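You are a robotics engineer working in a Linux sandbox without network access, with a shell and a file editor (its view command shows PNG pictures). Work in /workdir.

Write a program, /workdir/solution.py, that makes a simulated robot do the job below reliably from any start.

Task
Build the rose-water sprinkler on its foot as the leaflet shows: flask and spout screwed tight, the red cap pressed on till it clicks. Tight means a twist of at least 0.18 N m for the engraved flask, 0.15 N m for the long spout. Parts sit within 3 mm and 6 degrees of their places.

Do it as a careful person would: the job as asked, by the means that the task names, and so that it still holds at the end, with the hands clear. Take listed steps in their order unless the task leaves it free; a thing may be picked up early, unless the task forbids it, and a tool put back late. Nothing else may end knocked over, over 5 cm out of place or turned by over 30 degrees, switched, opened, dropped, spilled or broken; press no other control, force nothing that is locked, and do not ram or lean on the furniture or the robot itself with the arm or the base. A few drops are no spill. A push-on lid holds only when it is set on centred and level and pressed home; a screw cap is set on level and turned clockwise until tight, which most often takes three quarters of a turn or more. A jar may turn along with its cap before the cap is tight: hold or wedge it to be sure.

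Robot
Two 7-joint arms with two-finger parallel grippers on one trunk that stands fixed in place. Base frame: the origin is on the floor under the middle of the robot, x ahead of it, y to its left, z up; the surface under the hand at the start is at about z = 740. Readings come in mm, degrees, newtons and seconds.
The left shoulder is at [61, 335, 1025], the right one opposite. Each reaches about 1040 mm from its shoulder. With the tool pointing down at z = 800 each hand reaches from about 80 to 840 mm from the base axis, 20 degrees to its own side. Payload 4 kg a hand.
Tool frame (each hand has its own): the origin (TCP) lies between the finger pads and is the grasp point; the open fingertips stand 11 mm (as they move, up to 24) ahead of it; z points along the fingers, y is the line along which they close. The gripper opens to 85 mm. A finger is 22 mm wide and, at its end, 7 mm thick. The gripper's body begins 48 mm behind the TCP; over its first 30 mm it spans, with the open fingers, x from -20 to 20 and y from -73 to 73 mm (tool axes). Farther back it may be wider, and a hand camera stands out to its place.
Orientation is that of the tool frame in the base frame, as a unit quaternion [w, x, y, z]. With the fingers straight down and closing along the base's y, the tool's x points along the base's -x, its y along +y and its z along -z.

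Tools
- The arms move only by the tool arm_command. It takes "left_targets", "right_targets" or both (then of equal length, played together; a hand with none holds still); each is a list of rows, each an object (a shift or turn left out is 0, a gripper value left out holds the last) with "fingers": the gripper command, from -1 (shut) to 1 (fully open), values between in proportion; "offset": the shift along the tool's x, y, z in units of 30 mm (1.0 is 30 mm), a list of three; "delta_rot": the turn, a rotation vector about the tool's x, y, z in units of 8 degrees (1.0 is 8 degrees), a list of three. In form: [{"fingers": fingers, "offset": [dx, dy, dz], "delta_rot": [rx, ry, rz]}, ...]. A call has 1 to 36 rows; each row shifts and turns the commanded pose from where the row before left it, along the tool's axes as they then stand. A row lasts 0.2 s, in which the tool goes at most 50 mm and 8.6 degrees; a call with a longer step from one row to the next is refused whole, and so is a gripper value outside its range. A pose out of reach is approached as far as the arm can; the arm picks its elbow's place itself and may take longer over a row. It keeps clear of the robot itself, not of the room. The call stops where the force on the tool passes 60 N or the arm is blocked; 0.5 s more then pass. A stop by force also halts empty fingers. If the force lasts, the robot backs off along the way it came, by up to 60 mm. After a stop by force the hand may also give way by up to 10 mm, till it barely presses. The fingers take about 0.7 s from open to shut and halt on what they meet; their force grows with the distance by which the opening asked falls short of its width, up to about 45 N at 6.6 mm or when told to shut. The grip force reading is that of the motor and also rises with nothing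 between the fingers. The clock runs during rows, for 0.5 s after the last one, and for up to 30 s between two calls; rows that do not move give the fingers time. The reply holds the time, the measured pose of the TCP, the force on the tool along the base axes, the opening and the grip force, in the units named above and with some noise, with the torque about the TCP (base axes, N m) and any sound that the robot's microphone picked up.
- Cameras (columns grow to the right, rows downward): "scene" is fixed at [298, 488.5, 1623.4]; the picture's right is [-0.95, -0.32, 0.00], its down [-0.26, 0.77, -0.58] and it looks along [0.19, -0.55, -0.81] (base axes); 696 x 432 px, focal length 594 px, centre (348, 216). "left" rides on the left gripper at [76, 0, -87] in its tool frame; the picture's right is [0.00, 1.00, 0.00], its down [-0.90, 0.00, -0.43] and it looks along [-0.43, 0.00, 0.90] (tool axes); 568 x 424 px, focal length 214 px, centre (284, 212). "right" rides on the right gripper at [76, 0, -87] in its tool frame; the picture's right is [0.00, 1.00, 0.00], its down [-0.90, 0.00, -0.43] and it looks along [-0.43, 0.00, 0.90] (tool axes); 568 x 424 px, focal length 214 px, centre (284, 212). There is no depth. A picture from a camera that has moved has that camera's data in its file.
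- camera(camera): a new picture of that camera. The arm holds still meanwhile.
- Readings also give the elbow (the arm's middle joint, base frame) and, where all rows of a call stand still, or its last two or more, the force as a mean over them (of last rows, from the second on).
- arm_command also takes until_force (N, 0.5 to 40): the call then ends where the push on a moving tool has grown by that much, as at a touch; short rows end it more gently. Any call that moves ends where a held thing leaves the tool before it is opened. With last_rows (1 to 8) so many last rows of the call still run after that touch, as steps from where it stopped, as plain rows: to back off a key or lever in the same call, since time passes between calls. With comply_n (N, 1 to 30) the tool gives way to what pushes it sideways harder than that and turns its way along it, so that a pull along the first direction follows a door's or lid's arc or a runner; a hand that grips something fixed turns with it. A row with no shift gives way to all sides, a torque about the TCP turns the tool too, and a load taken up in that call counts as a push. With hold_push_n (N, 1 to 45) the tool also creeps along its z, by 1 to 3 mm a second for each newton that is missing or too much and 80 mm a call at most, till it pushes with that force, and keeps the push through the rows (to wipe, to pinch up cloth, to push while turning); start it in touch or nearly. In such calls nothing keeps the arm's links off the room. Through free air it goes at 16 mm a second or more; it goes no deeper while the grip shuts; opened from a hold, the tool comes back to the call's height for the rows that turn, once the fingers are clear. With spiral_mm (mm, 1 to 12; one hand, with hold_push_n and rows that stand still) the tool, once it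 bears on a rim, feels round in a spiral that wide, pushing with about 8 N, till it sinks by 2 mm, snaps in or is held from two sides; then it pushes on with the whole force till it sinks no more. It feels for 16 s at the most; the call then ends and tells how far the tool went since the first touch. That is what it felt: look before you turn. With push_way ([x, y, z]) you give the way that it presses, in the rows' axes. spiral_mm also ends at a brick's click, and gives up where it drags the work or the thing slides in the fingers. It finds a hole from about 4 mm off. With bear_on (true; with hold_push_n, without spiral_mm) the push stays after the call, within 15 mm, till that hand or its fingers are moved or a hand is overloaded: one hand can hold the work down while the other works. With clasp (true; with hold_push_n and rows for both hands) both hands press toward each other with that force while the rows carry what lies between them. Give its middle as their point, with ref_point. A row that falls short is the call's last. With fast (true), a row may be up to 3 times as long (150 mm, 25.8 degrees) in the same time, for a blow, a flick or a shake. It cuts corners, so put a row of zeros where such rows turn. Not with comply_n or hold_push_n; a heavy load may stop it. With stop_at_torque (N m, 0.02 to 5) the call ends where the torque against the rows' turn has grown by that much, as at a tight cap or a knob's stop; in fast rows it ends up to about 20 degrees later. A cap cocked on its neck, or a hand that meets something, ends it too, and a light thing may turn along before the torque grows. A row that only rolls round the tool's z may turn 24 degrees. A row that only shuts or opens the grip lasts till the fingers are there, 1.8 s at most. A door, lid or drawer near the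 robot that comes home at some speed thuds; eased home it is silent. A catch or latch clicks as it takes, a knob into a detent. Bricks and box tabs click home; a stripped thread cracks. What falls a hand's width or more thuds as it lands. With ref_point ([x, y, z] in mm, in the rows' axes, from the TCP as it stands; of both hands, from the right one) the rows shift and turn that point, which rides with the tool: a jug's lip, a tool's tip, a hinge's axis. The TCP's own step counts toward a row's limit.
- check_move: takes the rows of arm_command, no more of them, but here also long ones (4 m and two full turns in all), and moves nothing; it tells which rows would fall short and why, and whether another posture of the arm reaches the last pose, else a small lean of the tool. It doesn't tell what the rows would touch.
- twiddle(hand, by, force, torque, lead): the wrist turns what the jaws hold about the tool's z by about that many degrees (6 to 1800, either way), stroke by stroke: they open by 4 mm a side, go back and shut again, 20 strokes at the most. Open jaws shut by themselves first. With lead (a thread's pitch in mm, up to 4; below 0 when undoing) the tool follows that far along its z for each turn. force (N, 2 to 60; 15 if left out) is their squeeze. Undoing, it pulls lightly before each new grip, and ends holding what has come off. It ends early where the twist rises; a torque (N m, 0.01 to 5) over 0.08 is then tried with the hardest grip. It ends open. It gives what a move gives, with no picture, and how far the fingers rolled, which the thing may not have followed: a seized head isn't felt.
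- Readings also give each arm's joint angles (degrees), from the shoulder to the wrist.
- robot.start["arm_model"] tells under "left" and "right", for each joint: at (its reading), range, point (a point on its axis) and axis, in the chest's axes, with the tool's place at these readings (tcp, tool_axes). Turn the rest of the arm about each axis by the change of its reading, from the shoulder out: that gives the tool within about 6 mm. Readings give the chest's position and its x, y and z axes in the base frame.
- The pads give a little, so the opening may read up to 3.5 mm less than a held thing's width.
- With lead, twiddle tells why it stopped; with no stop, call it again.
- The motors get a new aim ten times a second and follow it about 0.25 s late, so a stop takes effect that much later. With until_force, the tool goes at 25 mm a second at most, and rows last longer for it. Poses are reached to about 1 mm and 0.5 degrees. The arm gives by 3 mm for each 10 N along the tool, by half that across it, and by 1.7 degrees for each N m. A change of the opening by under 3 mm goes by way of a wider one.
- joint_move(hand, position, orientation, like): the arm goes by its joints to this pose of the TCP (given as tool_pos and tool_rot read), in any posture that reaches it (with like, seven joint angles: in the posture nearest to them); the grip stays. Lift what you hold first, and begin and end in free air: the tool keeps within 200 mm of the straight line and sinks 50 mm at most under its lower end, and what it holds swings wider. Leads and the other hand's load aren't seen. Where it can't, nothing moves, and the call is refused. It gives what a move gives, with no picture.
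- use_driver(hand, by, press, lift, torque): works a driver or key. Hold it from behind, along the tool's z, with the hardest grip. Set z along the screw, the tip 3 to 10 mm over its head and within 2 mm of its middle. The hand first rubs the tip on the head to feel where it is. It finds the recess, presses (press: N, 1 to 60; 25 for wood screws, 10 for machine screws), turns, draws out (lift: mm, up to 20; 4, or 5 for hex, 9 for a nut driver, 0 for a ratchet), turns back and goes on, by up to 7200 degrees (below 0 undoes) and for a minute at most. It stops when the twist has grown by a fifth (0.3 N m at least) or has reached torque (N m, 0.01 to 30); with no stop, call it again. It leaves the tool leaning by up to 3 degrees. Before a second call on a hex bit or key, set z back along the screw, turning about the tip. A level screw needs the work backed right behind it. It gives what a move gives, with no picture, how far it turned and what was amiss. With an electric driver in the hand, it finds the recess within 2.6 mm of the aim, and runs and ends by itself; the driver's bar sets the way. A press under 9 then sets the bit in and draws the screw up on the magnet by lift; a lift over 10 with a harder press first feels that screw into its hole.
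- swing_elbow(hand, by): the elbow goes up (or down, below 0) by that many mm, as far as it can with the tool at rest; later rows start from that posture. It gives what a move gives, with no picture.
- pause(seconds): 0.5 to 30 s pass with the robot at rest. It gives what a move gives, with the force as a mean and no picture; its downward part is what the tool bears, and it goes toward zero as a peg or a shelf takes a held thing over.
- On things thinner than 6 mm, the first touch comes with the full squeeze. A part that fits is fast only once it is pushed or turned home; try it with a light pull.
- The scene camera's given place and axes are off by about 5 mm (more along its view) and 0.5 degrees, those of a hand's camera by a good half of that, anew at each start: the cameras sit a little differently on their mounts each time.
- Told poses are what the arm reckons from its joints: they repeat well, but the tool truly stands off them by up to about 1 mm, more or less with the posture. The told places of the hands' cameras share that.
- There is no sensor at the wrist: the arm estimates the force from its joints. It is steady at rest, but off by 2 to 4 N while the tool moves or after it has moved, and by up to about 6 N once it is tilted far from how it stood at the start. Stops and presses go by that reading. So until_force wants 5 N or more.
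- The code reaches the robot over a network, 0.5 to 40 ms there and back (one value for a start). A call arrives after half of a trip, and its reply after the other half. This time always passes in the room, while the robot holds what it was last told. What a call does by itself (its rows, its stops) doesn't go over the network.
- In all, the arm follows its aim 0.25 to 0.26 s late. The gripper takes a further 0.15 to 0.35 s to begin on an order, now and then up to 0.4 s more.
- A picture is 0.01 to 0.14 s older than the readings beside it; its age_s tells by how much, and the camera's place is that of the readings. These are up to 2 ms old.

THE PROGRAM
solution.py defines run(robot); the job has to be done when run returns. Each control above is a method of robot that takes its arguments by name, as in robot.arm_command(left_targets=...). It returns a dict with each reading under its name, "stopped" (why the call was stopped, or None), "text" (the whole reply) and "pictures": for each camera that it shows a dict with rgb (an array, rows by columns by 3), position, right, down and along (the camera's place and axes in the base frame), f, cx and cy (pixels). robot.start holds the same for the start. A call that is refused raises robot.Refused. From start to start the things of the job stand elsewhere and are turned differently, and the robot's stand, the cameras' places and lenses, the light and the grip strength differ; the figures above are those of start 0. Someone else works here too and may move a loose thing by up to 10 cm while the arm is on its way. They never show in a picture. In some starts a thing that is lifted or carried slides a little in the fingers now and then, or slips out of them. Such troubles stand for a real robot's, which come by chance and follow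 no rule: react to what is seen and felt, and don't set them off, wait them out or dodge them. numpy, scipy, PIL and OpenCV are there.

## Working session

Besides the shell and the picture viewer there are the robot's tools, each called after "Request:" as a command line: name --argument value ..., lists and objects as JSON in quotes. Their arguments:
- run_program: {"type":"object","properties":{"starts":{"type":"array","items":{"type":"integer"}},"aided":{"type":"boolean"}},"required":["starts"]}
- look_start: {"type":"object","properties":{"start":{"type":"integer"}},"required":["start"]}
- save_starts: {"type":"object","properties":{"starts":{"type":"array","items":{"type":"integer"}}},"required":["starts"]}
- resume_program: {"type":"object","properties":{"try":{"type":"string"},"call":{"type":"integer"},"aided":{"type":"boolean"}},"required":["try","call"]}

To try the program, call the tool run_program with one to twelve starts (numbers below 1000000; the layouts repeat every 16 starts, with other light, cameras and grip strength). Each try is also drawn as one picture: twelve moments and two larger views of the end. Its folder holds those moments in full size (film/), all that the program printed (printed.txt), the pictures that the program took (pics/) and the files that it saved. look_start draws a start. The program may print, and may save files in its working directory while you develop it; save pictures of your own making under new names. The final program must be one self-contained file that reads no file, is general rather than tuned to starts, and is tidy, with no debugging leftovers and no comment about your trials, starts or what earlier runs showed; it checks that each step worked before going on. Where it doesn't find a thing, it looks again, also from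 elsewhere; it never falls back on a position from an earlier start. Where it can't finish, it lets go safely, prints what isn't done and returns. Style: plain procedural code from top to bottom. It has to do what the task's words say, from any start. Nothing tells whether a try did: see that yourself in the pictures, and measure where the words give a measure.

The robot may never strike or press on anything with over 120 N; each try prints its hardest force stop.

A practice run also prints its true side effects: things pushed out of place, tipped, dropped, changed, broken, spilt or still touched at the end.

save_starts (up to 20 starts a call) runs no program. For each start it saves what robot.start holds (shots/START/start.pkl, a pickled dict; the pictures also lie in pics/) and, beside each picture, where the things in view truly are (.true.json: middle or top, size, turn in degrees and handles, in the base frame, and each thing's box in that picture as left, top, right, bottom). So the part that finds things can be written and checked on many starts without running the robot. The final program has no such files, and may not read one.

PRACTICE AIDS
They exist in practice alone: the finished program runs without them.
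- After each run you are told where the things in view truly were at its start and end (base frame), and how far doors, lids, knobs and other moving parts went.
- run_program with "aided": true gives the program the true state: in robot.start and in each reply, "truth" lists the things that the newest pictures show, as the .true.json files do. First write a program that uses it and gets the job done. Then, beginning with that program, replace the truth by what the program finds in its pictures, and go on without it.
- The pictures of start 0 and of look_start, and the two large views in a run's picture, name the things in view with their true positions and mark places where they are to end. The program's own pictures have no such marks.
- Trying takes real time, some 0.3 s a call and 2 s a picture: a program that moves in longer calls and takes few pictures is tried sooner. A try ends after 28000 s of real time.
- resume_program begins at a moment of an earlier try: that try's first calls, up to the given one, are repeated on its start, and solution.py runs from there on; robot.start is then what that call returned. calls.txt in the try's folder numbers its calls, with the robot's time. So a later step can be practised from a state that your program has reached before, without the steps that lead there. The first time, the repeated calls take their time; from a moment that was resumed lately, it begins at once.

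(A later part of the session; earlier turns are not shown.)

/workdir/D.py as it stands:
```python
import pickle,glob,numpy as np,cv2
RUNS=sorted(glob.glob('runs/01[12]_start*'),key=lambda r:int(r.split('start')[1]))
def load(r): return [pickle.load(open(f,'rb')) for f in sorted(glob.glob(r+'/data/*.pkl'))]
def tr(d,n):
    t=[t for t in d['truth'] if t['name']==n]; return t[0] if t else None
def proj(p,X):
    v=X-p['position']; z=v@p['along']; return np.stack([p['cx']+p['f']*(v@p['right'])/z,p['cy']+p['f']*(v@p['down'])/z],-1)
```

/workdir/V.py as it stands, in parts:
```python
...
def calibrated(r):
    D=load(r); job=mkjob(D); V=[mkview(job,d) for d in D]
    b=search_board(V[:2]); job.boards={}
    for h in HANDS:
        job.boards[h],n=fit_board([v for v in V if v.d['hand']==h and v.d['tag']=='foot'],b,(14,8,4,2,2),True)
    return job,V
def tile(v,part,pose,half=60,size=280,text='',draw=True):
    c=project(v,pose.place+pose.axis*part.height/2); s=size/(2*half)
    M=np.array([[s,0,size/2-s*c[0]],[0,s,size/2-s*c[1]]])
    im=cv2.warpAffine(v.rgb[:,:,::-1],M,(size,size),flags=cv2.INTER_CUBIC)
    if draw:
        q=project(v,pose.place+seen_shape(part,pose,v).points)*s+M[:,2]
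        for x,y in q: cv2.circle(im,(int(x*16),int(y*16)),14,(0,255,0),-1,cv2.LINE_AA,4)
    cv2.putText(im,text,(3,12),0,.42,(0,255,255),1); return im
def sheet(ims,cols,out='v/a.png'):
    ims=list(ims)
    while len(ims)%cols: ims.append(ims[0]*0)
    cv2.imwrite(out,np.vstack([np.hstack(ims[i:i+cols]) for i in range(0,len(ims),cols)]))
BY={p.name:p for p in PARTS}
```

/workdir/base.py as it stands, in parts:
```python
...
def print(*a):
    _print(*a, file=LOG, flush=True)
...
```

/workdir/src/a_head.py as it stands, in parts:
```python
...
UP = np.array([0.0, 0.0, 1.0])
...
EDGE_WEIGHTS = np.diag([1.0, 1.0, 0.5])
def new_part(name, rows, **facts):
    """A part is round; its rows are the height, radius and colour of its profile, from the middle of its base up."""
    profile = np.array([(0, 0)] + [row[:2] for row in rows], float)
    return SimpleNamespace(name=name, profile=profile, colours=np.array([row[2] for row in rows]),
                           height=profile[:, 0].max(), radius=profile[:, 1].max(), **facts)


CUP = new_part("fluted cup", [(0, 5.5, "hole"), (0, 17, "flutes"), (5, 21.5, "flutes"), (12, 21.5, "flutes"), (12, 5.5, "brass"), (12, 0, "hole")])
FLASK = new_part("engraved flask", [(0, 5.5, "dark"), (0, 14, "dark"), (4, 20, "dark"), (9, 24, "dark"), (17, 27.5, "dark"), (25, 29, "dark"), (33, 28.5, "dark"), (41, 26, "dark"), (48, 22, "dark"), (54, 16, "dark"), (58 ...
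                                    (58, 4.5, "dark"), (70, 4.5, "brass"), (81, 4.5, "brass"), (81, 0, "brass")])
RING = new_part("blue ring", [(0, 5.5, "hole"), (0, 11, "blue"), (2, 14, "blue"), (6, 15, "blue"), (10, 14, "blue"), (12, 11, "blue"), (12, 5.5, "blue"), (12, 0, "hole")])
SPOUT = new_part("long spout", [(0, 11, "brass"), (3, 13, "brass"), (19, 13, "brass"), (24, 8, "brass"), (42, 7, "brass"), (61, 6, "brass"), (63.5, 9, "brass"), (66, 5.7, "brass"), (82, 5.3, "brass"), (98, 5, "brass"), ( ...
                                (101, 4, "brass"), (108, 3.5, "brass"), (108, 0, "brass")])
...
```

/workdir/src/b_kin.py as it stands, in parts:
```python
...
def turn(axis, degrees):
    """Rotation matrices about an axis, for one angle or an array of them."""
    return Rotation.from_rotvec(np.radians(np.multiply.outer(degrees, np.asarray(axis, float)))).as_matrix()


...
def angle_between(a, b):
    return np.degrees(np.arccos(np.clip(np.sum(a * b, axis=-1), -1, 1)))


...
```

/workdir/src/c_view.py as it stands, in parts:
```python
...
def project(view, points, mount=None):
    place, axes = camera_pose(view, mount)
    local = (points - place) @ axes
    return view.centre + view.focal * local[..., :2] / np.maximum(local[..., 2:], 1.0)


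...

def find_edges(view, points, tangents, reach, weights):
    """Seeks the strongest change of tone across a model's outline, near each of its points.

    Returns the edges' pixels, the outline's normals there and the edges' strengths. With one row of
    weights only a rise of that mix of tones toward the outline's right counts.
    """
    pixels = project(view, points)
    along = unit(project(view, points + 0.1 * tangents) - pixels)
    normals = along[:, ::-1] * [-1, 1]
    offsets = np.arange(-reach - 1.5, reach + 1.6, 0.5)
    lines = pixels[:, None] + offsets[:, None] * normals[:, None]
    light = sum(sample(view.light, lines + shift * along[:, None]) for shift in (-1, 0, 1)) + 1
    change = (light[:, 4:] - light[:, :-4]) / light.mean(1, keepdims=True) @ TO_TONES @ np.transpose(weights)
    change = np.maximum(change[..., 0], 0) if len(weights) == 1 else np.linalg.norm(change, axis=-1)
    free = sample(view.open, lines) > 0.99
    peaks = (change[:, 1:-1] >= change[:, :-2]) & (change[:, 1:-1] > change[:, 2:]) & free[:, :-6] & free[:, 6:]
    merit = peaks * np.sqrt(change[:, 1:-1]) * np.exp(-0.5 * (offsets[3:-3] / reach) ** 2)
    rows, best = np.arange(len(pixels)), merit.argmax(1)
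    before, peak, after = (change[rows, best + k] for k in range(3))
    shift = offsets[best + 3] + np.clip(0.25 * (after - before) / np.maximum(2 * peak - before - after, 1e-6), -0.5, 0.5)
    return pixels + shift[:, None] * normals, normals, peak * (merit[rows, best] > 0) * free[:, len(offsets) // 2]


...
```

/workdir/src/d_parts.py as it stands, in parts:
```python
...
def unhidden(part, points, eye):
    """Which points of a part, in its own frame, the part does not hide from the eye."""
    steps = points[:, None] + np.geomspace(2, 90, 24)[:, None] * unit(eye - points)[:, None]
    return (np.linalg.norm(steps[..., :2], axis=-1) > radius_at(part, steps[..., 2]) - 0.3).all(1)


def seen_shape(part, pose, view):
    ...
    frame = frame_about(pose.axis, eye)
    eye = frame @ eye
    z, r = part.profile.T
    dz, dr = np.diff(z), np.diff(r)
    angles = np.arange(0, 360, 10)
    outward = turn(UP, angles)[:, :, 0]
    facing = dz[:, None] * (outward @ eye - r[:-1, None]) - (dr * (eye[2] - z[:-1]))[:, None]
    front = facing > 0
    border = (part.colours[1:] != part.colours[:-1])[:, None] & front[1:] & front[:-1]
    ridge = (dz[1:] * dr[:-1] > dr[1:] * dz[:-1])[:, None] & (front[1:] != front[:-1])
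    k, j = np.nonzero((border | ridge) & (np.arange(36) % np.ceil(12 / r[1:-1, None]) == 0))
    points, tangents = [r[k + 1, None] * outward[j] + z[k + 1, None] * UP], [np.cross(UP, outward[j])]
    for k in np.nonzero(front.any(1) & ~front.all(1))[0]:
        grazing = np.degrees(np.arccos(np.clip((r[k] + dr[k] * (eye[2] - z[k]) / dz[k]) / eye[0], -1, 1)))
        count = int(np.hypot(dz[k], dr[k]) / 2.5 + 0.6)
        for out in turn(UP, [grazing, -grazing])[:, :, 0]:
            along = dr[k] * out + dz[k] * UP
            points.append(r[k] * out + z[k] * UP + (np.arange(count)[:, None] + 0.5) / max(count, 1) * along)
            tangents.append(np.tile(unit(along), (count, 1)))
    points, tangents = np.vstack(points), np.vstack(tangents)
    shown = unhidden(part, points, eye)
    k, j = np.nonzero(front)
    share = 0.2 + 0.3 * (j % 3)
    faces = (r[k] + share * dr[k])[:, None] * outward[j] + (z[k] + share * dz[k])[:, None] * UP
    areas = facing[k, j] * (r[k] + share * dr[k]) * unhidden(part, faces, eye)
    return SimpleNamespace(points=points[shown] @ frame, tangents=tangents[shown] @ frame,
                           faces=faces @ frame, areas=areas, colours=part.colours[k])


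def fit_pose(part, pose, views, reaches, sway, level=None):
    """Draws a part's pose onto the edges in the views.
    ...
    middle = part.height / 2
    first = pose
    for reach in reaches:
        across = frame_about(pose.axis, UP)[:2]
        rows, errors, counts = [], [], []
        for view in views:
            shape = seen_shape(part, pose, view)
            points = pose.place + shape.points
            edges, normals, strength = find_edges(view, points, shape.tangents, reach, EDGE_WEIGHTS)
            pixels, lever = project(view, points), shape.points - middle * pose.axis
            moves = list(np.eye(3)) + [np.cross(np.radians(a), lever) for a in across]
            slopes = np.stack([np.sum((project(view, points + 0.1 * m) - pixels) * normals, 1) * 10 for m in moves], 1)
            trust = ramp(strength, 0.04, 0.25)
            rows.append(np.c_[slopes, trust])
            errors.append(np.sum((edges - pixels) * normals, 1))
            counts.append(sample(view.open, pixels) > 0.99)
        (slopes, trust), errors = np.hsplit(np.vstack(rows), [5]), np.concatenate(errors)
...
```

View /workdir/v/a.png

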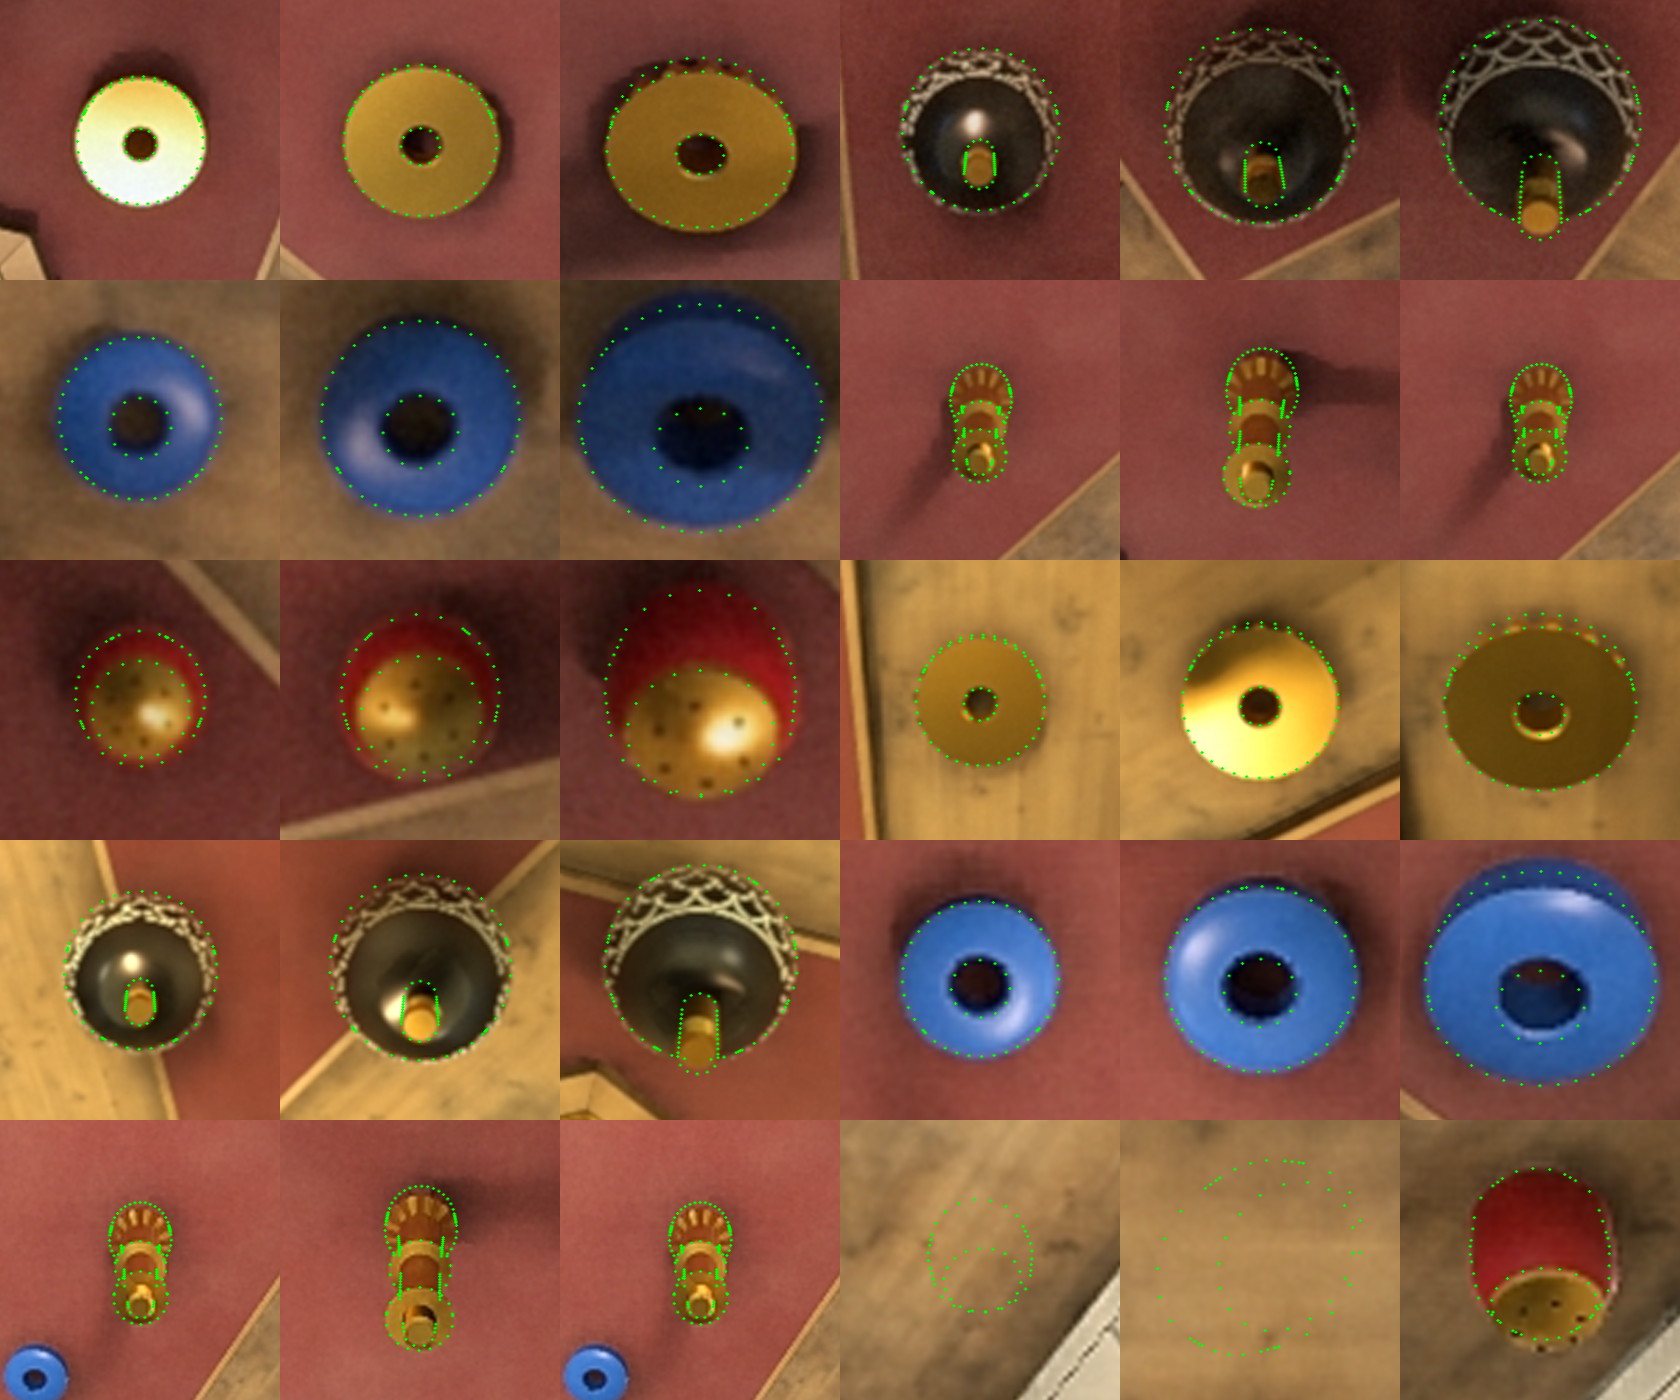

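```bash
cd /workdir; cat > prof.py <<'E'
exec(open('V.py').read())
import copy
names=sys.argv[1:]
JV=[]
for r in RUNS[::1]:
    job,V=calibrated(r)
    for v in V: del v.tones
    for n in names:
        part=BY[[k for k in BY if n in k][0]]
        vs=[v for v in V if v.d['tag']==part.name]; t=tr(vs[-1].d,part.name)
        if t is None: continue
        h=vs[-1].d['hand']; c=np.array(t['centre'])
        vs=[v for v in V if v.d['hand']==h and tr(v.d,part.name) and np.abs(np.array(tr(v.d,part.name)['centre'])-c).max()<1.5 and np.linalg.norm(v.place-c)<250]
        vs=[v for v in vs if (abs(project(v,c)-v.centre)<[250,190]).all()]
        vs=sorted(vs,key=lambda v:np.linalg.norm(v.place-c))[:5]
        for v in vs: v.d={'hand':h}
        if t['tilt']<3:
            p=fit_pose(part,SimpleNamespace(place=np.array([*c[:2],t['foot_top_z'][0]],float),axis=UP),vs,(6,4,3,2,2),.1,UP)
        else:
            best=None
            for az in range(0,360,30):
                a=turn(UP,az)@turn([0,1,0],t['tilt'])@UP
                p=fit_pose(part,SimpleNamespace(place=c-a*part.height/2,axis=a),vs,(10,8,6,4,3,2,2),20)
                if best is None or p.support>best.support: best=p
            p=best; print(r,part.name,t['tilt'],angle_between(p.axis,UP),p.axis,p.place+p.axis*part.height/2-c,p.support)
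        JV.append((part,vs,p,t['tilt']<3))
    del V
for n in names:
    part=BY[[k for k in BY if n in k][0]]
    S=[j for j in JV if j[0] is part]
    def score(store=False):
        tot=0
        for j in S:
            p=fit_pose(part,j[2],j[1],(2,2) if store else (2,),.1 if j[3] else 20,UP if j[3] else None); tot+=p.support*(1 if j[3] else 2)
            if store: j[2].place,j[2].axis=p.place,p.axis
        return tot/sum(1 if j[3] else 2 for j in S)
    for st in (1,.6,.4,.3):
        score(True); best=score()
        for k in range(1,len(part.profile)-1):
            for c in (1,0):
                if c==0 and (part.profile[k,0] in(0,part.height) or part.profile[k-1,0]==part.profile[k,0] or part.profile[k+1,0]==part.profile[k,0]): continue
                for d in (st,-st):
                    part.profile[k,c]+=d; s=score() if part.profile[k,1]<=part.radius+.01 and (np.diff(part.profile[:,0])>=0).all() else 0
                    if s>best+3e-4: best=s; break
                    part.profile[k,c]-=d
        print(part.name,'%.3f'%best,[tuple(np.round(x,1).tolist()) for x in part.profile[1:]],flush=True)
    ims=[tile(v,part,j[2],half=int(part.radius*1.5*213/np.linalg.norm(v.place-j[2].place)*(2.6 if part is SPOUT else 1.2)),size=240) for j in sorted(S,key=lambda j:j[3])[:7] for v in (j[1]+j[1])[:4]]
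    sheet(ims,7,'v/p_%s.png'%n)
E
python3 - <<'E'
s=open('/workdir/src/a_head.py').read()
s=s.replace('(0, 11, "blue"), (2, 14, "blue"), (6, 15, "blue"), (10, 14, "blue"), (12, 11, "blue")','(0, 12.5, "blue"), (2, 15, "blue"), (6, 15, "blue"), (10, 15, "blue"), (12, 12.5, "blue")')
open('/workdir/src/a_head.py','w').write(s)
E
export OMP_NUM_THREADS=1 OPENBLAS_NUM_THREADS=1; (python3 prof.py ring cap cup > /tmp/a 2>&1 &  python3 prof.py flask spout > /tmp/b 2>&1; wait); cat /tmp/a /tmp/b
```

```text
Traceback (most recent call last):
  File "/workdir/prof.py", line 10, in <module>
    vs=[v for v in V if v.d['tag']==part.name]; t=tr(vs[-1].d,part.name)
                        ~~~^^^^^^^
KeyError: 'tag'
Traceback (most recent call last):
  File "/workdir/prof.py", line 10, in <module>
    vs=[v for v in V if v.d['tag']==part.name]; t=tr(vs[-1].d,part.name)
                        ~~~^^^^^^^
KeyError: 'tag'
```

```bash
cd /workdir; sed -i "/for v in vs: v.d={'hand':h}/d; s/    del V$/    for v in V: v.d=None\n    del V/" prof.py
export OMP_NUM_THREADS=1 OPENBLAS_NUM_THREADS=1; (python3 prof.py ring cap cup > /tmp/a 2>&1 &  python3 prof.py flask spout > /tmp/b 2>&1; wait); cat /tmp/a /tmp/b
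```

```text
runs/011_start18 red cap 90 86.95380342642841 [-0.94  0.33  0.05] [-1.67 -1.08 -0.38] 0.7425612198402474
runs/012_start20 red cap 90 88.11723116493263 [-1.   -0.03  0.03] [-0.29  1.45 -0.13] 0.7150442605134645
runs/011_start24 blue ring 38 37.30029490171535 [-0.61  0.02  0.8 ] [ 0.31 -0.34 -0.11] 0.8024407291501394
runs/012_start27 red cap 90 89.35782737155986 [0.84 0.54 0.01] [ 0.72 -0.31 -1.05] 0.7766250176741083
runs/012_start28 fluted cup 20 22.34516056843351 [0.38 0.06 0.92] [ 0.79 -0.19 -0.15] 0.5547339472669917
blue ring 0.740 [(0.0, 5.5), (0.0, 12.5), (1.0, 14.0), (7.0, 15.0), (10.0, 15.0), (12.0, 13.5), (12.0, 5.5), (12.0, 0.0)]
blue ring 0.755 [(0.0, 5.5), (0.0, 12.5), (0.4, 14.0), (7.6, 15.0), (10.0, 15.0), (12.0, 13.5), (12.0, 6.1), (12.0, 0.0)]
blue ring 0.770 [(0.0, 5.5), (0.0, 12.5), (0.4, 14.0), (8.0, 15.0), (10.0, 15.0), (12.0, 13.5), (12.0, 5.7), (12.0, 0.0)]
blue ring 0.774 [(0.0, 5.5), (0.0, 12.5), (0.7, 14.0), (8.3, 15.0), (10.3, 15.0), (12.0, 13.8), (12.0, 5.7), (12.0, 0.0)]
red cap 0.688 [(0.0, 3.0), (0.0, 9.0), (3.0, 11.5), (11.0, 12.5), (16.0, 10.5), (20.0, 9.0), (22.5, 7.0), (24.0, 0.0)]
red cap 0.712 [(0.0, 3.6), (0.0, 8.4), (2.4, 11.5), (11.6, 11.9), (16.6, 10.5), (20.0, 9.0), (22.5, 7.0), (24.0, 0.0)]
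red cap 0.714 [(0.0, 3.6), (0.0, 8.8), (2.4, 11.5), (12.0, 11.9), (16.6, 10.5), (20.0, 9.0), (22.5, 7.0), (24.0, 0.0)]
red cap 0.718 [(0.0, 3.6), (0.0, 8.8), (2.4, 11.5), (12.3, 11.9), (16.3, 10.5), (20.0, 9.0), (22.5, 6.7), (24.0, 0.0)]
fluted cup 0.674 [(0.0, 5.5), (0.0, 17.0), (6.0, 20.5), (12.0, 21.5), (12.0, 5.5), (12.0, 0.0)]
fluted cup 0.690 [(0.0, 5.5), (0.0, 16.4), (6.0, 19.9), (12.0, 21.5), (12.0, 5.5), (12.0, 0.0)]
fluted cup 0.698 [(0.0, 5.5), (0.0, 16.8), (6.0, 19.9), (12.0, 21.5), (12.0, 5.9), (12.0, 0.0)]
fluted cup 0.699 [(0.0, 5.5), (0.0, 16.8), (6.0, 19.9), (12.0, 21.5), (12.0, 5.9), (12.0, 0.0)]
runs/011_start18 engraved flask 85 77.22301789460809 [ 0.97 -0.04  0.22] [ 0.72  0.31 -7.06] 0.3903663253418895
runs/012_start21 engraved flask 101 91.97031858367856 [ 1.   -0.07 -0.03] [ 1.57  0.65 -5.89] 0.3995795229894312
runs/012_start23 engraved flask 97 91.26583608386878 [ 1.   -0.04 -0.02] [-1.11  1.94 -6.16] 0.40336734271438984
runs/011_start24 engraved flask 118 113.46374364173556 [ 0.91 -0.1  -0.4 ] [-1.21  2.74 -4.25] 0.37061346651378313
engraved flask 0.468 [(0.0, 5.5), (0.0, 15.0), (4.0, 20.0), (10.0, 24.0), (17.0, 27.5), (26.0, 29.0), (33.0, 28.5), (42.0, 27.0), (48.0, 22.0), (54.0, 17.0), (58.0, 11.0), (58.0, 4.5), (70.0, 4.5), (81.0, 4.5), (81.0, 0.0)]
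engraved flask 0.490 [(0.0, 5.5), (0.0, 15.6), (4.0, 20.0), (10.0, 24.0), (16.4, 27.5), (26.0, 29.0), (33.6, 28.5), (42.6, 27.0), (48.6, 22.6), (54.0, 17.6), (58.0, 11.0), (58.0, 3.9), (70.0, 4.5), (81.0, 3.9), (81.0, 0.0)]
engraved flask 0.506 [(0.0, 5.5), (0.0, 15.6), (4.0, 20.4), (10.0, 24.4), (16.8, 27.5), (25.6, 29.0), (33.6, 28.9), (42.6, 27.0), (48.6, 23.0), (54.0, 17.6), (58.0, 11.0), (58.0, 3.9), (70.0, 4.9), (81.0, 3.9), (81.0, 0.0)]
engraved flask 0.510 [(0.0, 5.5), (0.0, 15.9), (4.0, 20.4), (9.7, 24.4), (16.8, 27.5), (25.3, 29.0), (33.6, 28.9), (42.9, 26.7), (48.3, 23.3), (54.0, 17.6), (58.0, 11.0), (58.0, 3.9), (70.0, 4.9), (81.0, 3.9), (81.0, 0.0)]
long spout 0.549 [(0.0, 11.0), (4.0, 12.0), (19.0, 13.0), (25.0, 9.0), (43.0, 7.0), (60.0, 7.0), (63.5, 9.0), (67.0, 6.7), (83.0, 5.3), (97.0, 6.0), (100.0, 8.0), (101.0, 8.0), (101.0, 4.0), (108.0, 4.5), (108.0, 0.0)]
long spout 0.580 [(0.0, 11.0), (4.0, 11.4), (19.6, 12.4), (25.0, 9.0), (43.0, 7.0), (59.4, 7.0), (63.5, 9.0), (67.6, 6.7), (83.0, 5.3), (97.0, 6.0), (99.4, 8.0), (101.0, 7.4), (101.0, 4.0), (108.0, 3.9), (108.0, 0.0)]
long spout 0.599 [(0.0, 10.6), (4.0, 11.8), (20.0, 12.4), (25.4, 9.0), (43.0, 7.0), (59.0, 6.6), (63.5, 9.0), (68.0, 6.3), (83.4, 5.7), (96.6, 6.0), (99.4, 8.0), (101.0, 7.4), (101.0, 4.0), (108.0, 3.9), (108.0, 0.0)]
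long spout 0.609 [(0.0, 10.6), (4.0, 11.8), (20.0, 12.7), (25.4, 9.3), (43.0, 7.0), (59.0, 6.6), (63.5, 9.0), (68.0, 6.0), (83.7, 5.7), (96.6, 6.0), (99.4, 8.0), (101.0, 7.7), (101.0, 4.0), (108.0, 3.9), (108.0, 0.0)]
```

View /workdir/v/p_flask.png

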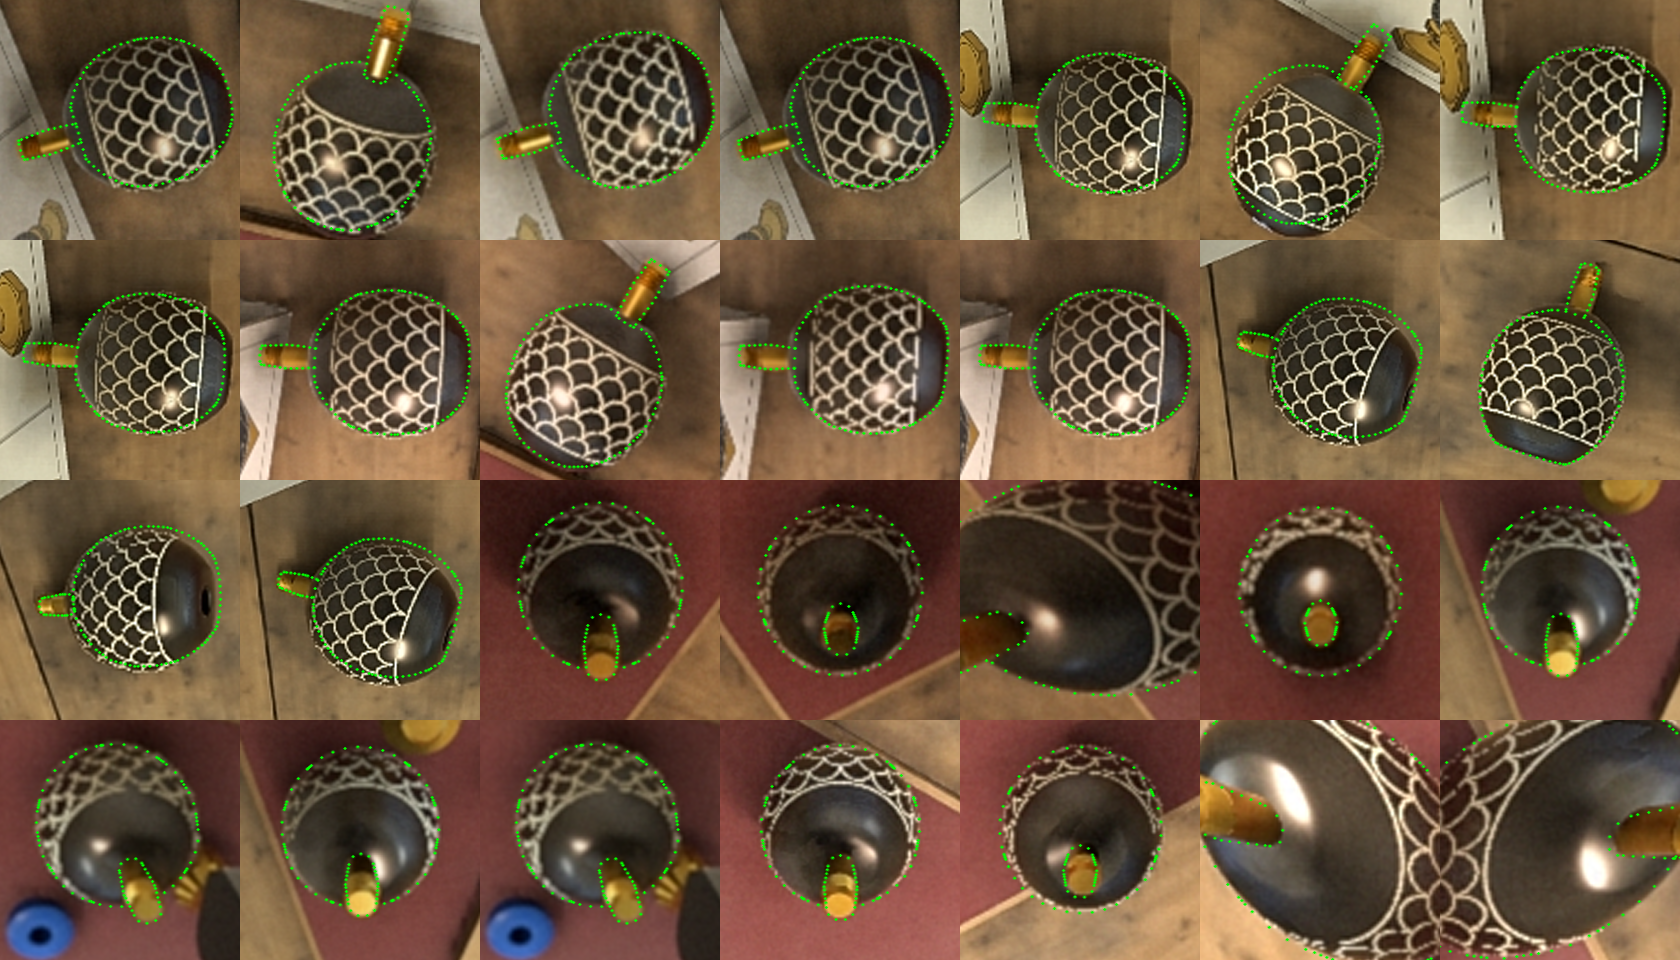

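```bash
cd /workdir; python3 - <<'E'
s=open('/workdir/src/a_head.py').read()
a=s.index('CUP = new_part')
s=s[:a]+'''CUP = new_part("fluted cup", [(0, 5.7, "hole"), (0, 17, "flutes"), (6, 20.3, "flutes"), (12, 21.5, "flutes"), (12, 5.7, "brass"), (12, 0, "hole")])
FLASK = new_part("engraved flask", [(0, 0, "dark"), (0, 14, "dark"), (4, 19, "dark"), (10, 23.5, "dark"), (18, 27.3, "dark"), (27, 29, "dark"), (35, 28.7, "dark"), (44, 26.4, "dark"), (52, 22, "dark"), (58, 16.5, "dark"), (62, 10, "dark"),
                                    (63, 4.3, "dark"), (81, 4.3, "brass"), (81, 0, "brass")][1:])
RING = new_part("blue ring", [(0, 5.7, "hole"), (0, 13.7, "blue"), (2, 15, "blue"), (10, 15, "blue"), (12, 13.7, "blue"), (12, 5.7, "blue"), (12, 0, "hole")])
SPOUT = new_part("long spout", [(0, 10.6, "brass"), (4, 11.8, "brass"), (20, 12.7, "brass"), (25.5, 8.5, "brass"), (59, 6.6, "brass"), (63.5, 9, "brass"), (68, 6, "brass"), (96.6, 5.6, "brass"), (99.4, 8, "brass"), (101, 7.7, "brass"),
                                (101, 4, "brass"), (108, 3.9, "brass"), (108, 0, "brass")])
CAP = new_part("red cap", [(0, 3.6, "hole"), (0, 9, "red"), (2.5, 11.5, "red"), (10, 12.5, "red"), (16.5, 11.3, "red"), (21, 9.2, "red"), (23, 6.5, "brass"), (24, 0, "brass")])
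PARTS = (CUP, FLASK, RING, SPOUT, CAP)
'''
open('/workdir/src/a_head.py','w').write(s)
E
export OMP_NUM_THREADS=1 OPENBLAS_NUM_THREADS=1; (python3 prof.py cap cup > /tmp/a 2>&1 &  python3 prof.py flask > /tmp/b 2>&1; wait); cat /tmp/a /tmp/b; python3 -c "
import cv2,numpy as np
cv2.imwrite('v/a.png',np.vstack([cv2.imread('v/p_%s.png'%n)[:480] for n in ('flask','cap','cup')]))"
```

```text
runs/011_start18 red cap 90 84.57019937508164 [-0.94  0.33  0.09] [-1.11 -1.42 -1.07] 0.7480684617115807
runs/012_start20 red cap 90 84.40246210911869 [-1.   -0.01  0.1 ] [0.05 1.51 0.06] 0.6911039297012135
runs/012_start27 red cap 90 84.92770484187625 [0.82 0.56 0.09] [ 0.72 -0.13 -0.76] 0.7417916346887704
runs/012_start28 fluted cup 20 29.252350489374894 [0.49 0.01 0.87] [-0.09  0.52  0.16] 0.657294510871488
red cap 0.692 [(0.0, 2.6), (0.0, 8.0), (2.5, 11.5), (11.0, 12.5), (15.5, 11.3), (20.0, 9.2), (23.0, 5.5), (24.0, 0.0)]
red cap 0.711 [(0.0, 2.0), (0.0, 8.6), (2.5, 11.5), (11.0, 11.9), (14.9, 11.9), (20.6, 9.2), (23.0, 5.5), (24.0, 0.0)]
red cap 0.721 [(0.0, 2.4), (0.0, 8.6), (2.5, 11.5), (11.0, 11.9), (14.5, 11.9), (20.2, 9.2), (23.0, 5.9), (24.0, 0.0)]
red cap 0.726 [(0.0, 2.4), (0.0, 8.6), (2.5, 11.5), (11.3, 12.2), (14.2, 11.9), (20.2, 9.2), (23.0, 5.9), (24.0, 0.0)]
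fluted cup 0.681 [(0.0, 5.7), (0.0, 17.0), (7.0, 19.3), (12.0, 21.5), (12.0, 5.7), (12.0, 0.0)]
fluted cup 0.692 [(0.0, 5.7), (0.0, 16.4), (7.0, 19.9), (12.0, 21.5), (12.0, 5.7), (12.0, 0.0)]
fluted cup 0.697 [(0.0, 5.7), (0.0, 16.4), (7.0, 19.9), (12.0, 21.5), (12.0, 5.7), (12.0, 0.0)]
fluted cup 0.697 [(0.0, 5.7), (0.0, 16.4), (7.0, 19.9), (12.0, 21.5), (12.0, 5.7), (12.0, 0.0)]
runs/011_start18 engraved flask 85 79.60723095511256 [ 0.98 -0.02  0.18] [ 1.   -0.55 -4.86] 0.5140302621026512
runs/012_start21 engraved flask 101 97.02155309352722 [ 0.99 -0.05 -0.12] [-2.5   0.06 -3.39] 0.5343163837689425
runs/012_start23 engraved flask 97 93.15345321750391 [ 1.   -0.04 -0.06] [-1.89  1.86 -5.05] 0.48993353997632244
runs/011_start24 engraved flask 118 110.8404027703988 [ 0.93 -0.1  -0.36] [-1.98  2.43 -6.14] 0.3715054736916214
engraved flask 0.517 [(0.0, 14.0), (4.0, 19.0), (10.0, 23.5), (17.0, 27.3), (27.0, 29.0), (35.0, 28.7), (44.0, 26.4), (52.0, 22.0), (58.0, 16.5), (62.0, 9.0), (62.0, 4.3), (81.0, 4.3), (81.0, 0.0)]
engraved flask 0.522 [(0.0, 14.0), (4.0, 19.0), (10.0, 24.1), (17.0, 27.3), (27.0, 29.0), (35.0, 28.7), (44.6, 26.4), (52.0, 22.0), (58.0, 16.5), (62.0, 9.0), (62.0, 4.3), (81.0, 4.3), (81.0, 0.0)]
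engraved flask 0.531 [(0.0, 14.0), (3.6, 19.0), (10.0, 24.1), (17.0, 27.3), (27.0, 29.0), (35.0, 28.7), (44.6, 26.4), (52.0, 22.0), (58.0, 16.1), (62.0, 8.6), (62.0, 4.7), (81.0, 4.3), (81.0, 0.0)]
engraved flask 0.537 [(0.0, 14.0), (3.6, 19.0), (10.0, 24.1), (17.0, 27.3), (26.7, 29.0), (35.0, 28.7), (44.6, 26.4), (52.0, 22.0), (57.7, 16.1), (62.0, 8.6), (62.0, 4.7), (81.0, 4.3), (81.0, 0.0)]
```

View /workdir/v/a.png

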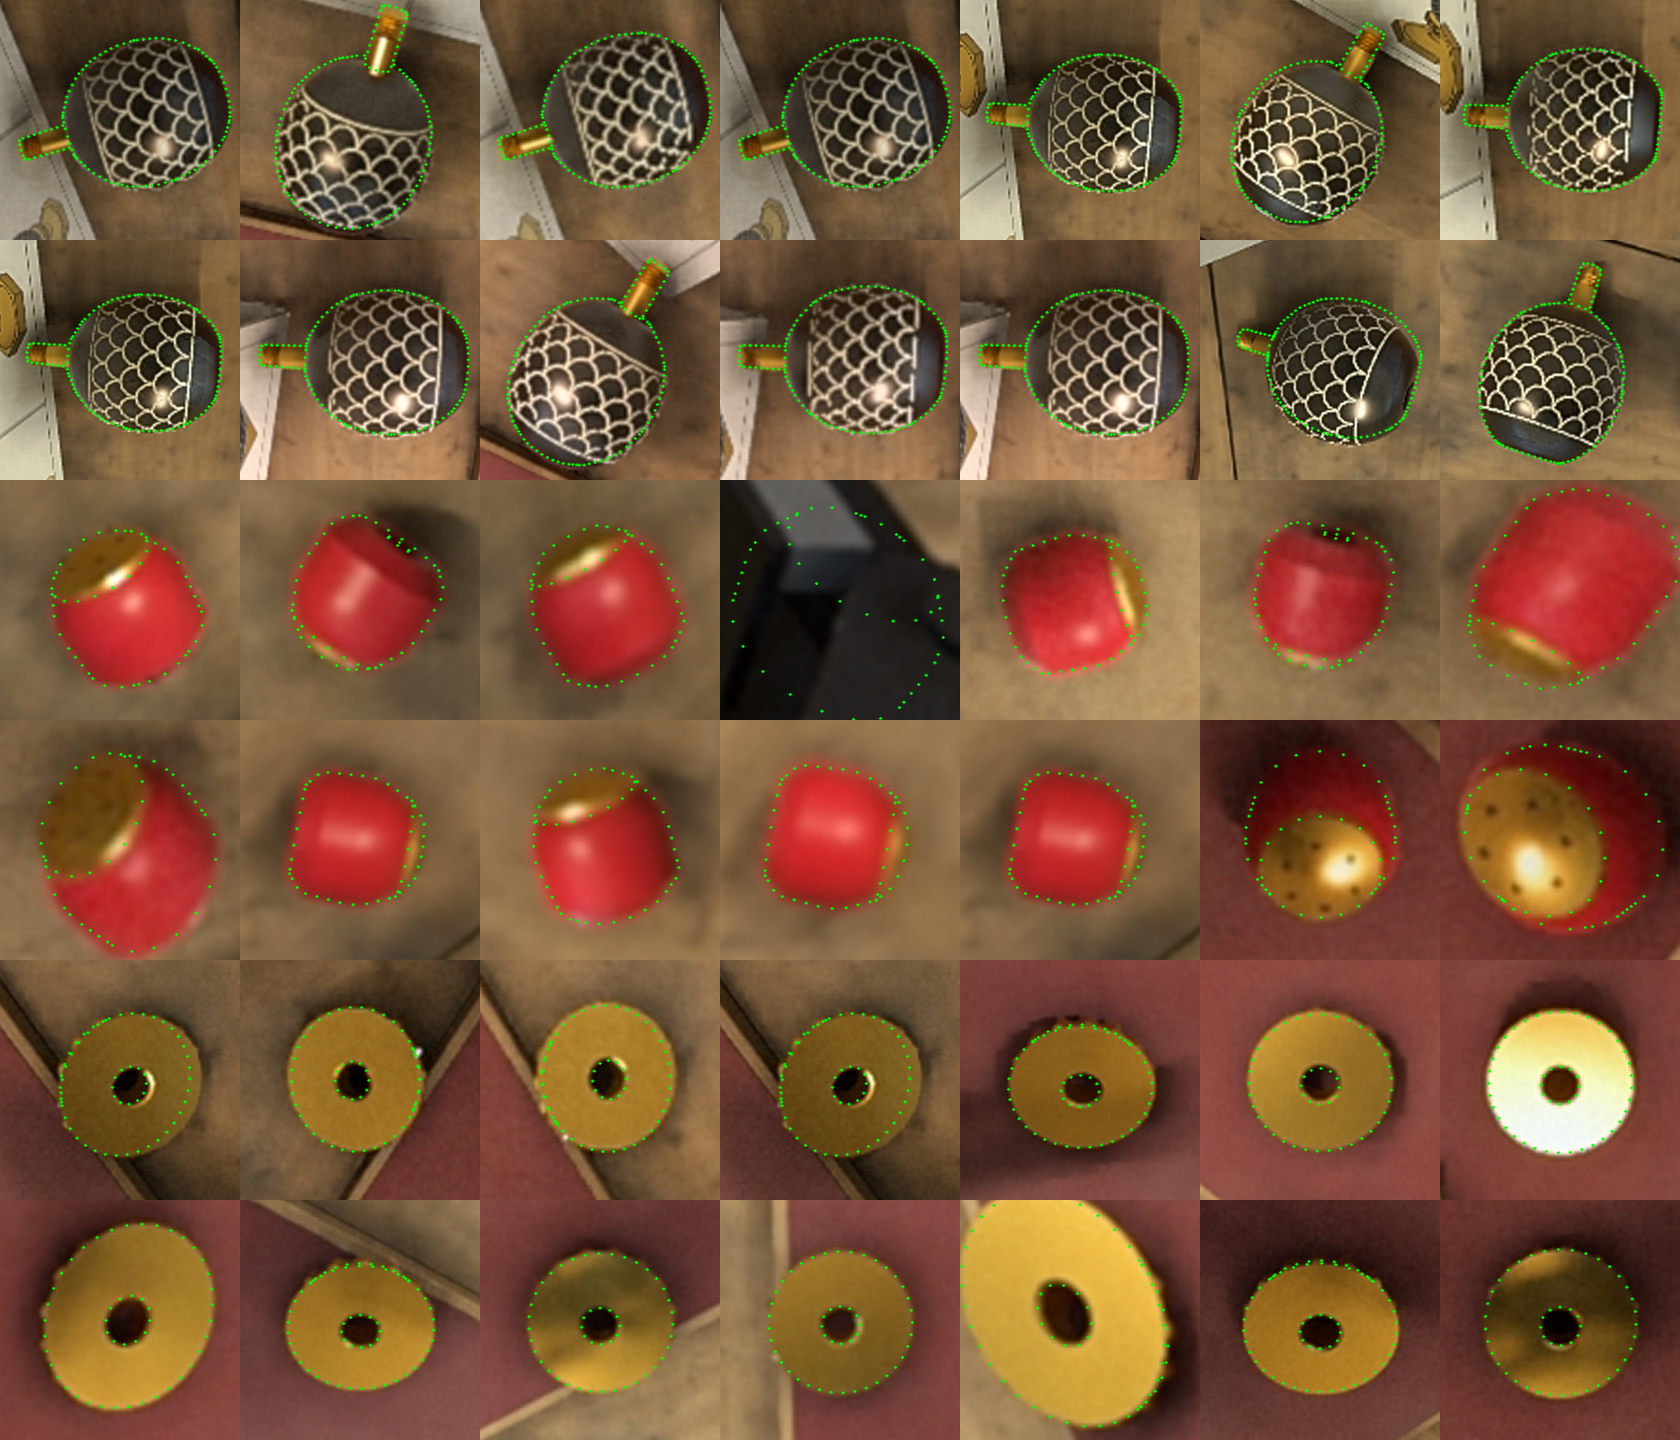

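```bash
cd /workdir; python3 - <<'E'
s=open('/workdir/src/a_head.py').read()
a=s.index('CUP = new_part')
s=s[:a]+'''CUP = new_part("fluted cup", [(0, 5.7, "hole"), (0, 16.5, "brass"), (6, 20.5, "flutes"), (12, 21.5, "flutes"), (12, 5.7, "brass"), (12, 0, "hole")])
FLASK = new_part("engraved flask", [(0, 14, "dark"), (3.6, 19, "dark"), (11.5, 24.8, "dark"), (19, 27.8, "scales"), (27, 29, "scales"), (35, 28.7, "scales"), (43, 27, "scales"), (50, 23.5, "scales"), (57.7, 16.3, "dark"), (62, 8.6, "dark"),
                                    (62, 4.3, "dark"), (81, 4.3, "brass"), (81, 0, "brass")])
RING = new_part("blue ring", [(0, 5.7, "hole"), (0, 13.7, "blue"), (2, 15, "blue"), (10, 15, "blue"), (12, 13.7, "blue"), (12, 5.7, "blue"), (12, 0, "hole")])
SPOUT = new_part("long spout", [(0, 10.6, "amber"), (4, 11.8, "amber"), (20, 12.7, "amber"), (25.5, 8.5, "amber"), (59, 6.6, "amber"), (63.5, 9, "amber"), (68, 6, "amber"), (96.6, 5.6, "amber"), (99.4, 8, "amber"), (101, 7.7, "amber"),
                                (101, 4, "amber"), (108, 3.9, "amber"), (108, 0, "amber")])
CAP = new_part("red cap", [(0, 4, "hole"), (0, 9.3, "red"), (4, 12.2, "red"), (14, 12.2, "red"), (18, 11, "red"), (21, 9.2, "red"), (23, 7.5, "brass"), (24, 0, "brass")])
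PARTS = (CUP, FLASK, RING, SPOUT, CAP)
'''
open('/workdir/src/a_head.py','w').write(s)
s=open('/workdir/src/c_view.py').read()
s=s.replace("def find_edges(view, points, tangents, reach, weights):","def find_edges(view, points, tangents, reach, weights, inlaid=None):")
s=s.replace('''    weights only a rise of that mix of tones toward the outline's right counts.
''','''    weights only a rise of that mix of tones toward the outline's right counts. At inlaid points the
    edge is the first bright line from the left.
''')
s=s.replace('''    change = (light[:, 4:]''','''    if inlaid is not None:
        light[inlaid] = np.maximum.accumulate(light[inlaid], axis=1)
    change = (light[:, 4:]''')
open('/workdir/src/c_view.py','w').write(s)
s=open('/workdir/src/d_parts.py').read()
a=s.index('    border = (part'); b=s.index('        grazing =')
s=s[:a]+'''    vague, scales = np.isin(part.colours, ("flutes", "scales")), part.colours == "scales"
    border = (part.colours[1:] != part.colours[:-1])[:, None] & front[1:] & front[:-1]
    ridge = ((dz[1:] * dr[:-1] > dr[1:] * dz[:-1]) & ~(vague[1:] & vague[:-1]))[:, None] & (front[1:] != front[:-1])
    k, j = np.nonzero((border | ridge) & (np.arange(36) % np.ceil(12 / r[1:-1, None]) == 0))
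    points = [r[k + 1, None] * outward[j] + z[k + 1, None] * UP]
    tangents = [np.cross(UP, outward[j]) * np.where(scales[k], 1, -1)[:, None]]
    inlaid = (scales[k] | scales[k + 1]) & border[k, j]
    for k in np.nonzero(front.any(1) & ~front.all(1) & ~vague)[0]:
'''+s[b:]
s=s.replace('''    shown = unhidden(part, points, eye)
''','''    inlaid, shown = np.pad(inlaid, (0, len(points) - len(inlaid))), unhidden(part, points, eye)
''').replace("tangents=tangents[shown] @ frame,\n","tangents=tangents[shown] @ frame, inlaid=inlaid[shown],\n").replace("reach, EDGE_WEIGHTS)","reach, EDGE_WEIGHTS, shape.inlaid)")
open('/workdir/src/d_parts.py','w').write(s)
E
export OMP_NUM_THREADS=1 OPENBLAS_NUM_THREADS=1; (python3 prof.py cap cup > /tmp/a 2>&1 &  python3 prof.py flask > /tmp/b 2>&1; wait); cat /tmp/a /tmp/b; python3 -c "
import cv2,numpy as np
cv2.imwrite('v/a.png',np.vstack([cv2.imread('v/p_%s.png'%n)[:h] for n,h in (('flask',720),('cap',240),('cup',240))]))"
```

```text
runs/011_start18 red cap 90 85.88035529287025 [-0.94  0.32  0.07] [-0.86 -1.47 -0.94] 0.7193864771051621
runs/012_start20 red cap 90 86.72035696714347 [-1.   -0.04  0.06] [0.39 1.49 0.01] 0.6703844634006227
runs/012_start27 red cap 90 87.01322574290636 [0.83 0.55 0.05] [ 0.46 -0.33 -0.65] 0.7426544925477419
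runs/012_start28 fluted cup 20 29.541708467179507 [ 0.49 -0.01  0.87] [-0.34  0.65 -0.08] 0.6590994948853361
red cap 0.671 [(0.0, 3.0), (0.0, 8.3), (4.0, 12.2), (13.0, 12.2), (19.0, 10.0), (20.0, 9.2), (23.0, 6.5), (24.0, 0.0)]
red cap 0.704 [(0.0, 3.6), (0.0, 8.3), (3.4, 11.6), (13.0, 12.2), (18.4, 10.0), (20.6, 9.2), (23.6, 5.9), (24.0, 0.0)]
red cap 0.712 [(0.0, 3.6), (0.0, 7.9), (3.4, 11.6), (13.4, 11.8), (18.8, 10.0), (20.6, 9.2), (23.6, 5.9), (24.0, 0.0)]
red cap 0.715 [(0.0, 3.6), (0.0, 7.9), (3.4, 11.6), (13.7, 11.8), (18.5, 10.0), (20.6, 9.2), (23.6, 5.9), (24.0, 0.0)]
fluted cup 0.710 [(0.0, 5.7), (0.0, 16.5), (6.0, 20.5), (12.0, 21.5), (12.0, 5.7), (12.0, 0.0)]
fluted cup 0.715 [(0.0, 5.7), (0.0, 16.5), (6.0, 20.5), (12.0, 21.5), (12.0, 5.7), (12.0, 0.0)]
fluted cup 0.716 [(0.0, 5.7), (0.0, 16.5), (6.0, 20.1), (12.0, 21.5), (12.0, 5.7), (12.0, 0.0)]
fluted cup 0.719 [(0.0, 5.7), (0.0, 16.5), (6.0, 20.1), (12.0, 21.5), (12.0, 5.7), (12.0, 0.0)]
runs/011_start18 engraved flask 85 81.79191528257161 [ 0.99 -0.02  0.14] [ 1.31 -0.91 -2.09] 0.6031199614054034
runs/012_start21 engraved flask 101 98.95373749259322 [ 0.99 -0.02 -0.16] [-2.43 -0.9  -0.68] 0.6532152086986734
runs/012_start23 engraved flask 97 95.98396067674906 [ 0.99 -0.02 -0.1 ] [-1.59  1.08 -2.14] 0.6006918367937012
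runs/011_start24 engraved flask 118 115.39339428287875 [ 0.9  -0.11 -0.43] [ 0.23  2.54 -0.7 ] 0.5119560011796014
engraved flask 0.594 [(0.0, 13.0), (3.6, 18.0), (11.5, 24.8), (19.0, 27.8), (27.0, 29.0), (35.0, 28.7), (42.0, 26.0), (50.0, 23.5), (57.7, 16.3), (62.0, 7.6), (62.0, 4.3), (81.0, 4.3), (81.0, 0.0)]
engraved flask 0.628 [(0.0, 12.4), (3.6, 18.0), (10.9, 24.8), (18.4, 27.8), (27.0, 29.0), (35.0, 28.7), (42.0, 25.4), (49.4, 22.9), (57.7, 15.7), (62.0, 7.6), (62.0, 4.9), (81.0, 4.3), (81.0, 0.0)]
engraved flask 0.642 [(0.0, 12.4), (3.6, 18.0), (10.9, 24.4), (18.4, 27.8), (27.0, 29.0), (35.0, 28.7), (42.0, 25.0), (49.4, 22.9), (57.7, 15.7), (62.0, 7.2), (62.0, 4.9), (81.0, 4.3), (81.0, 0.0)]
engraved flask 0.652 [(0.0, 12.4), (3.6, 18.0), (10.6, 24.1), (18.4, 27.8), (27.0, 29.0), (35.0, 28.7), (42.0, 24.7), (49.4, 23.2), (57.7, 16.0), (62.0, 7.2), (62.0, 4.9), (81.0, 4.3), (81.0, 0.0)]
```

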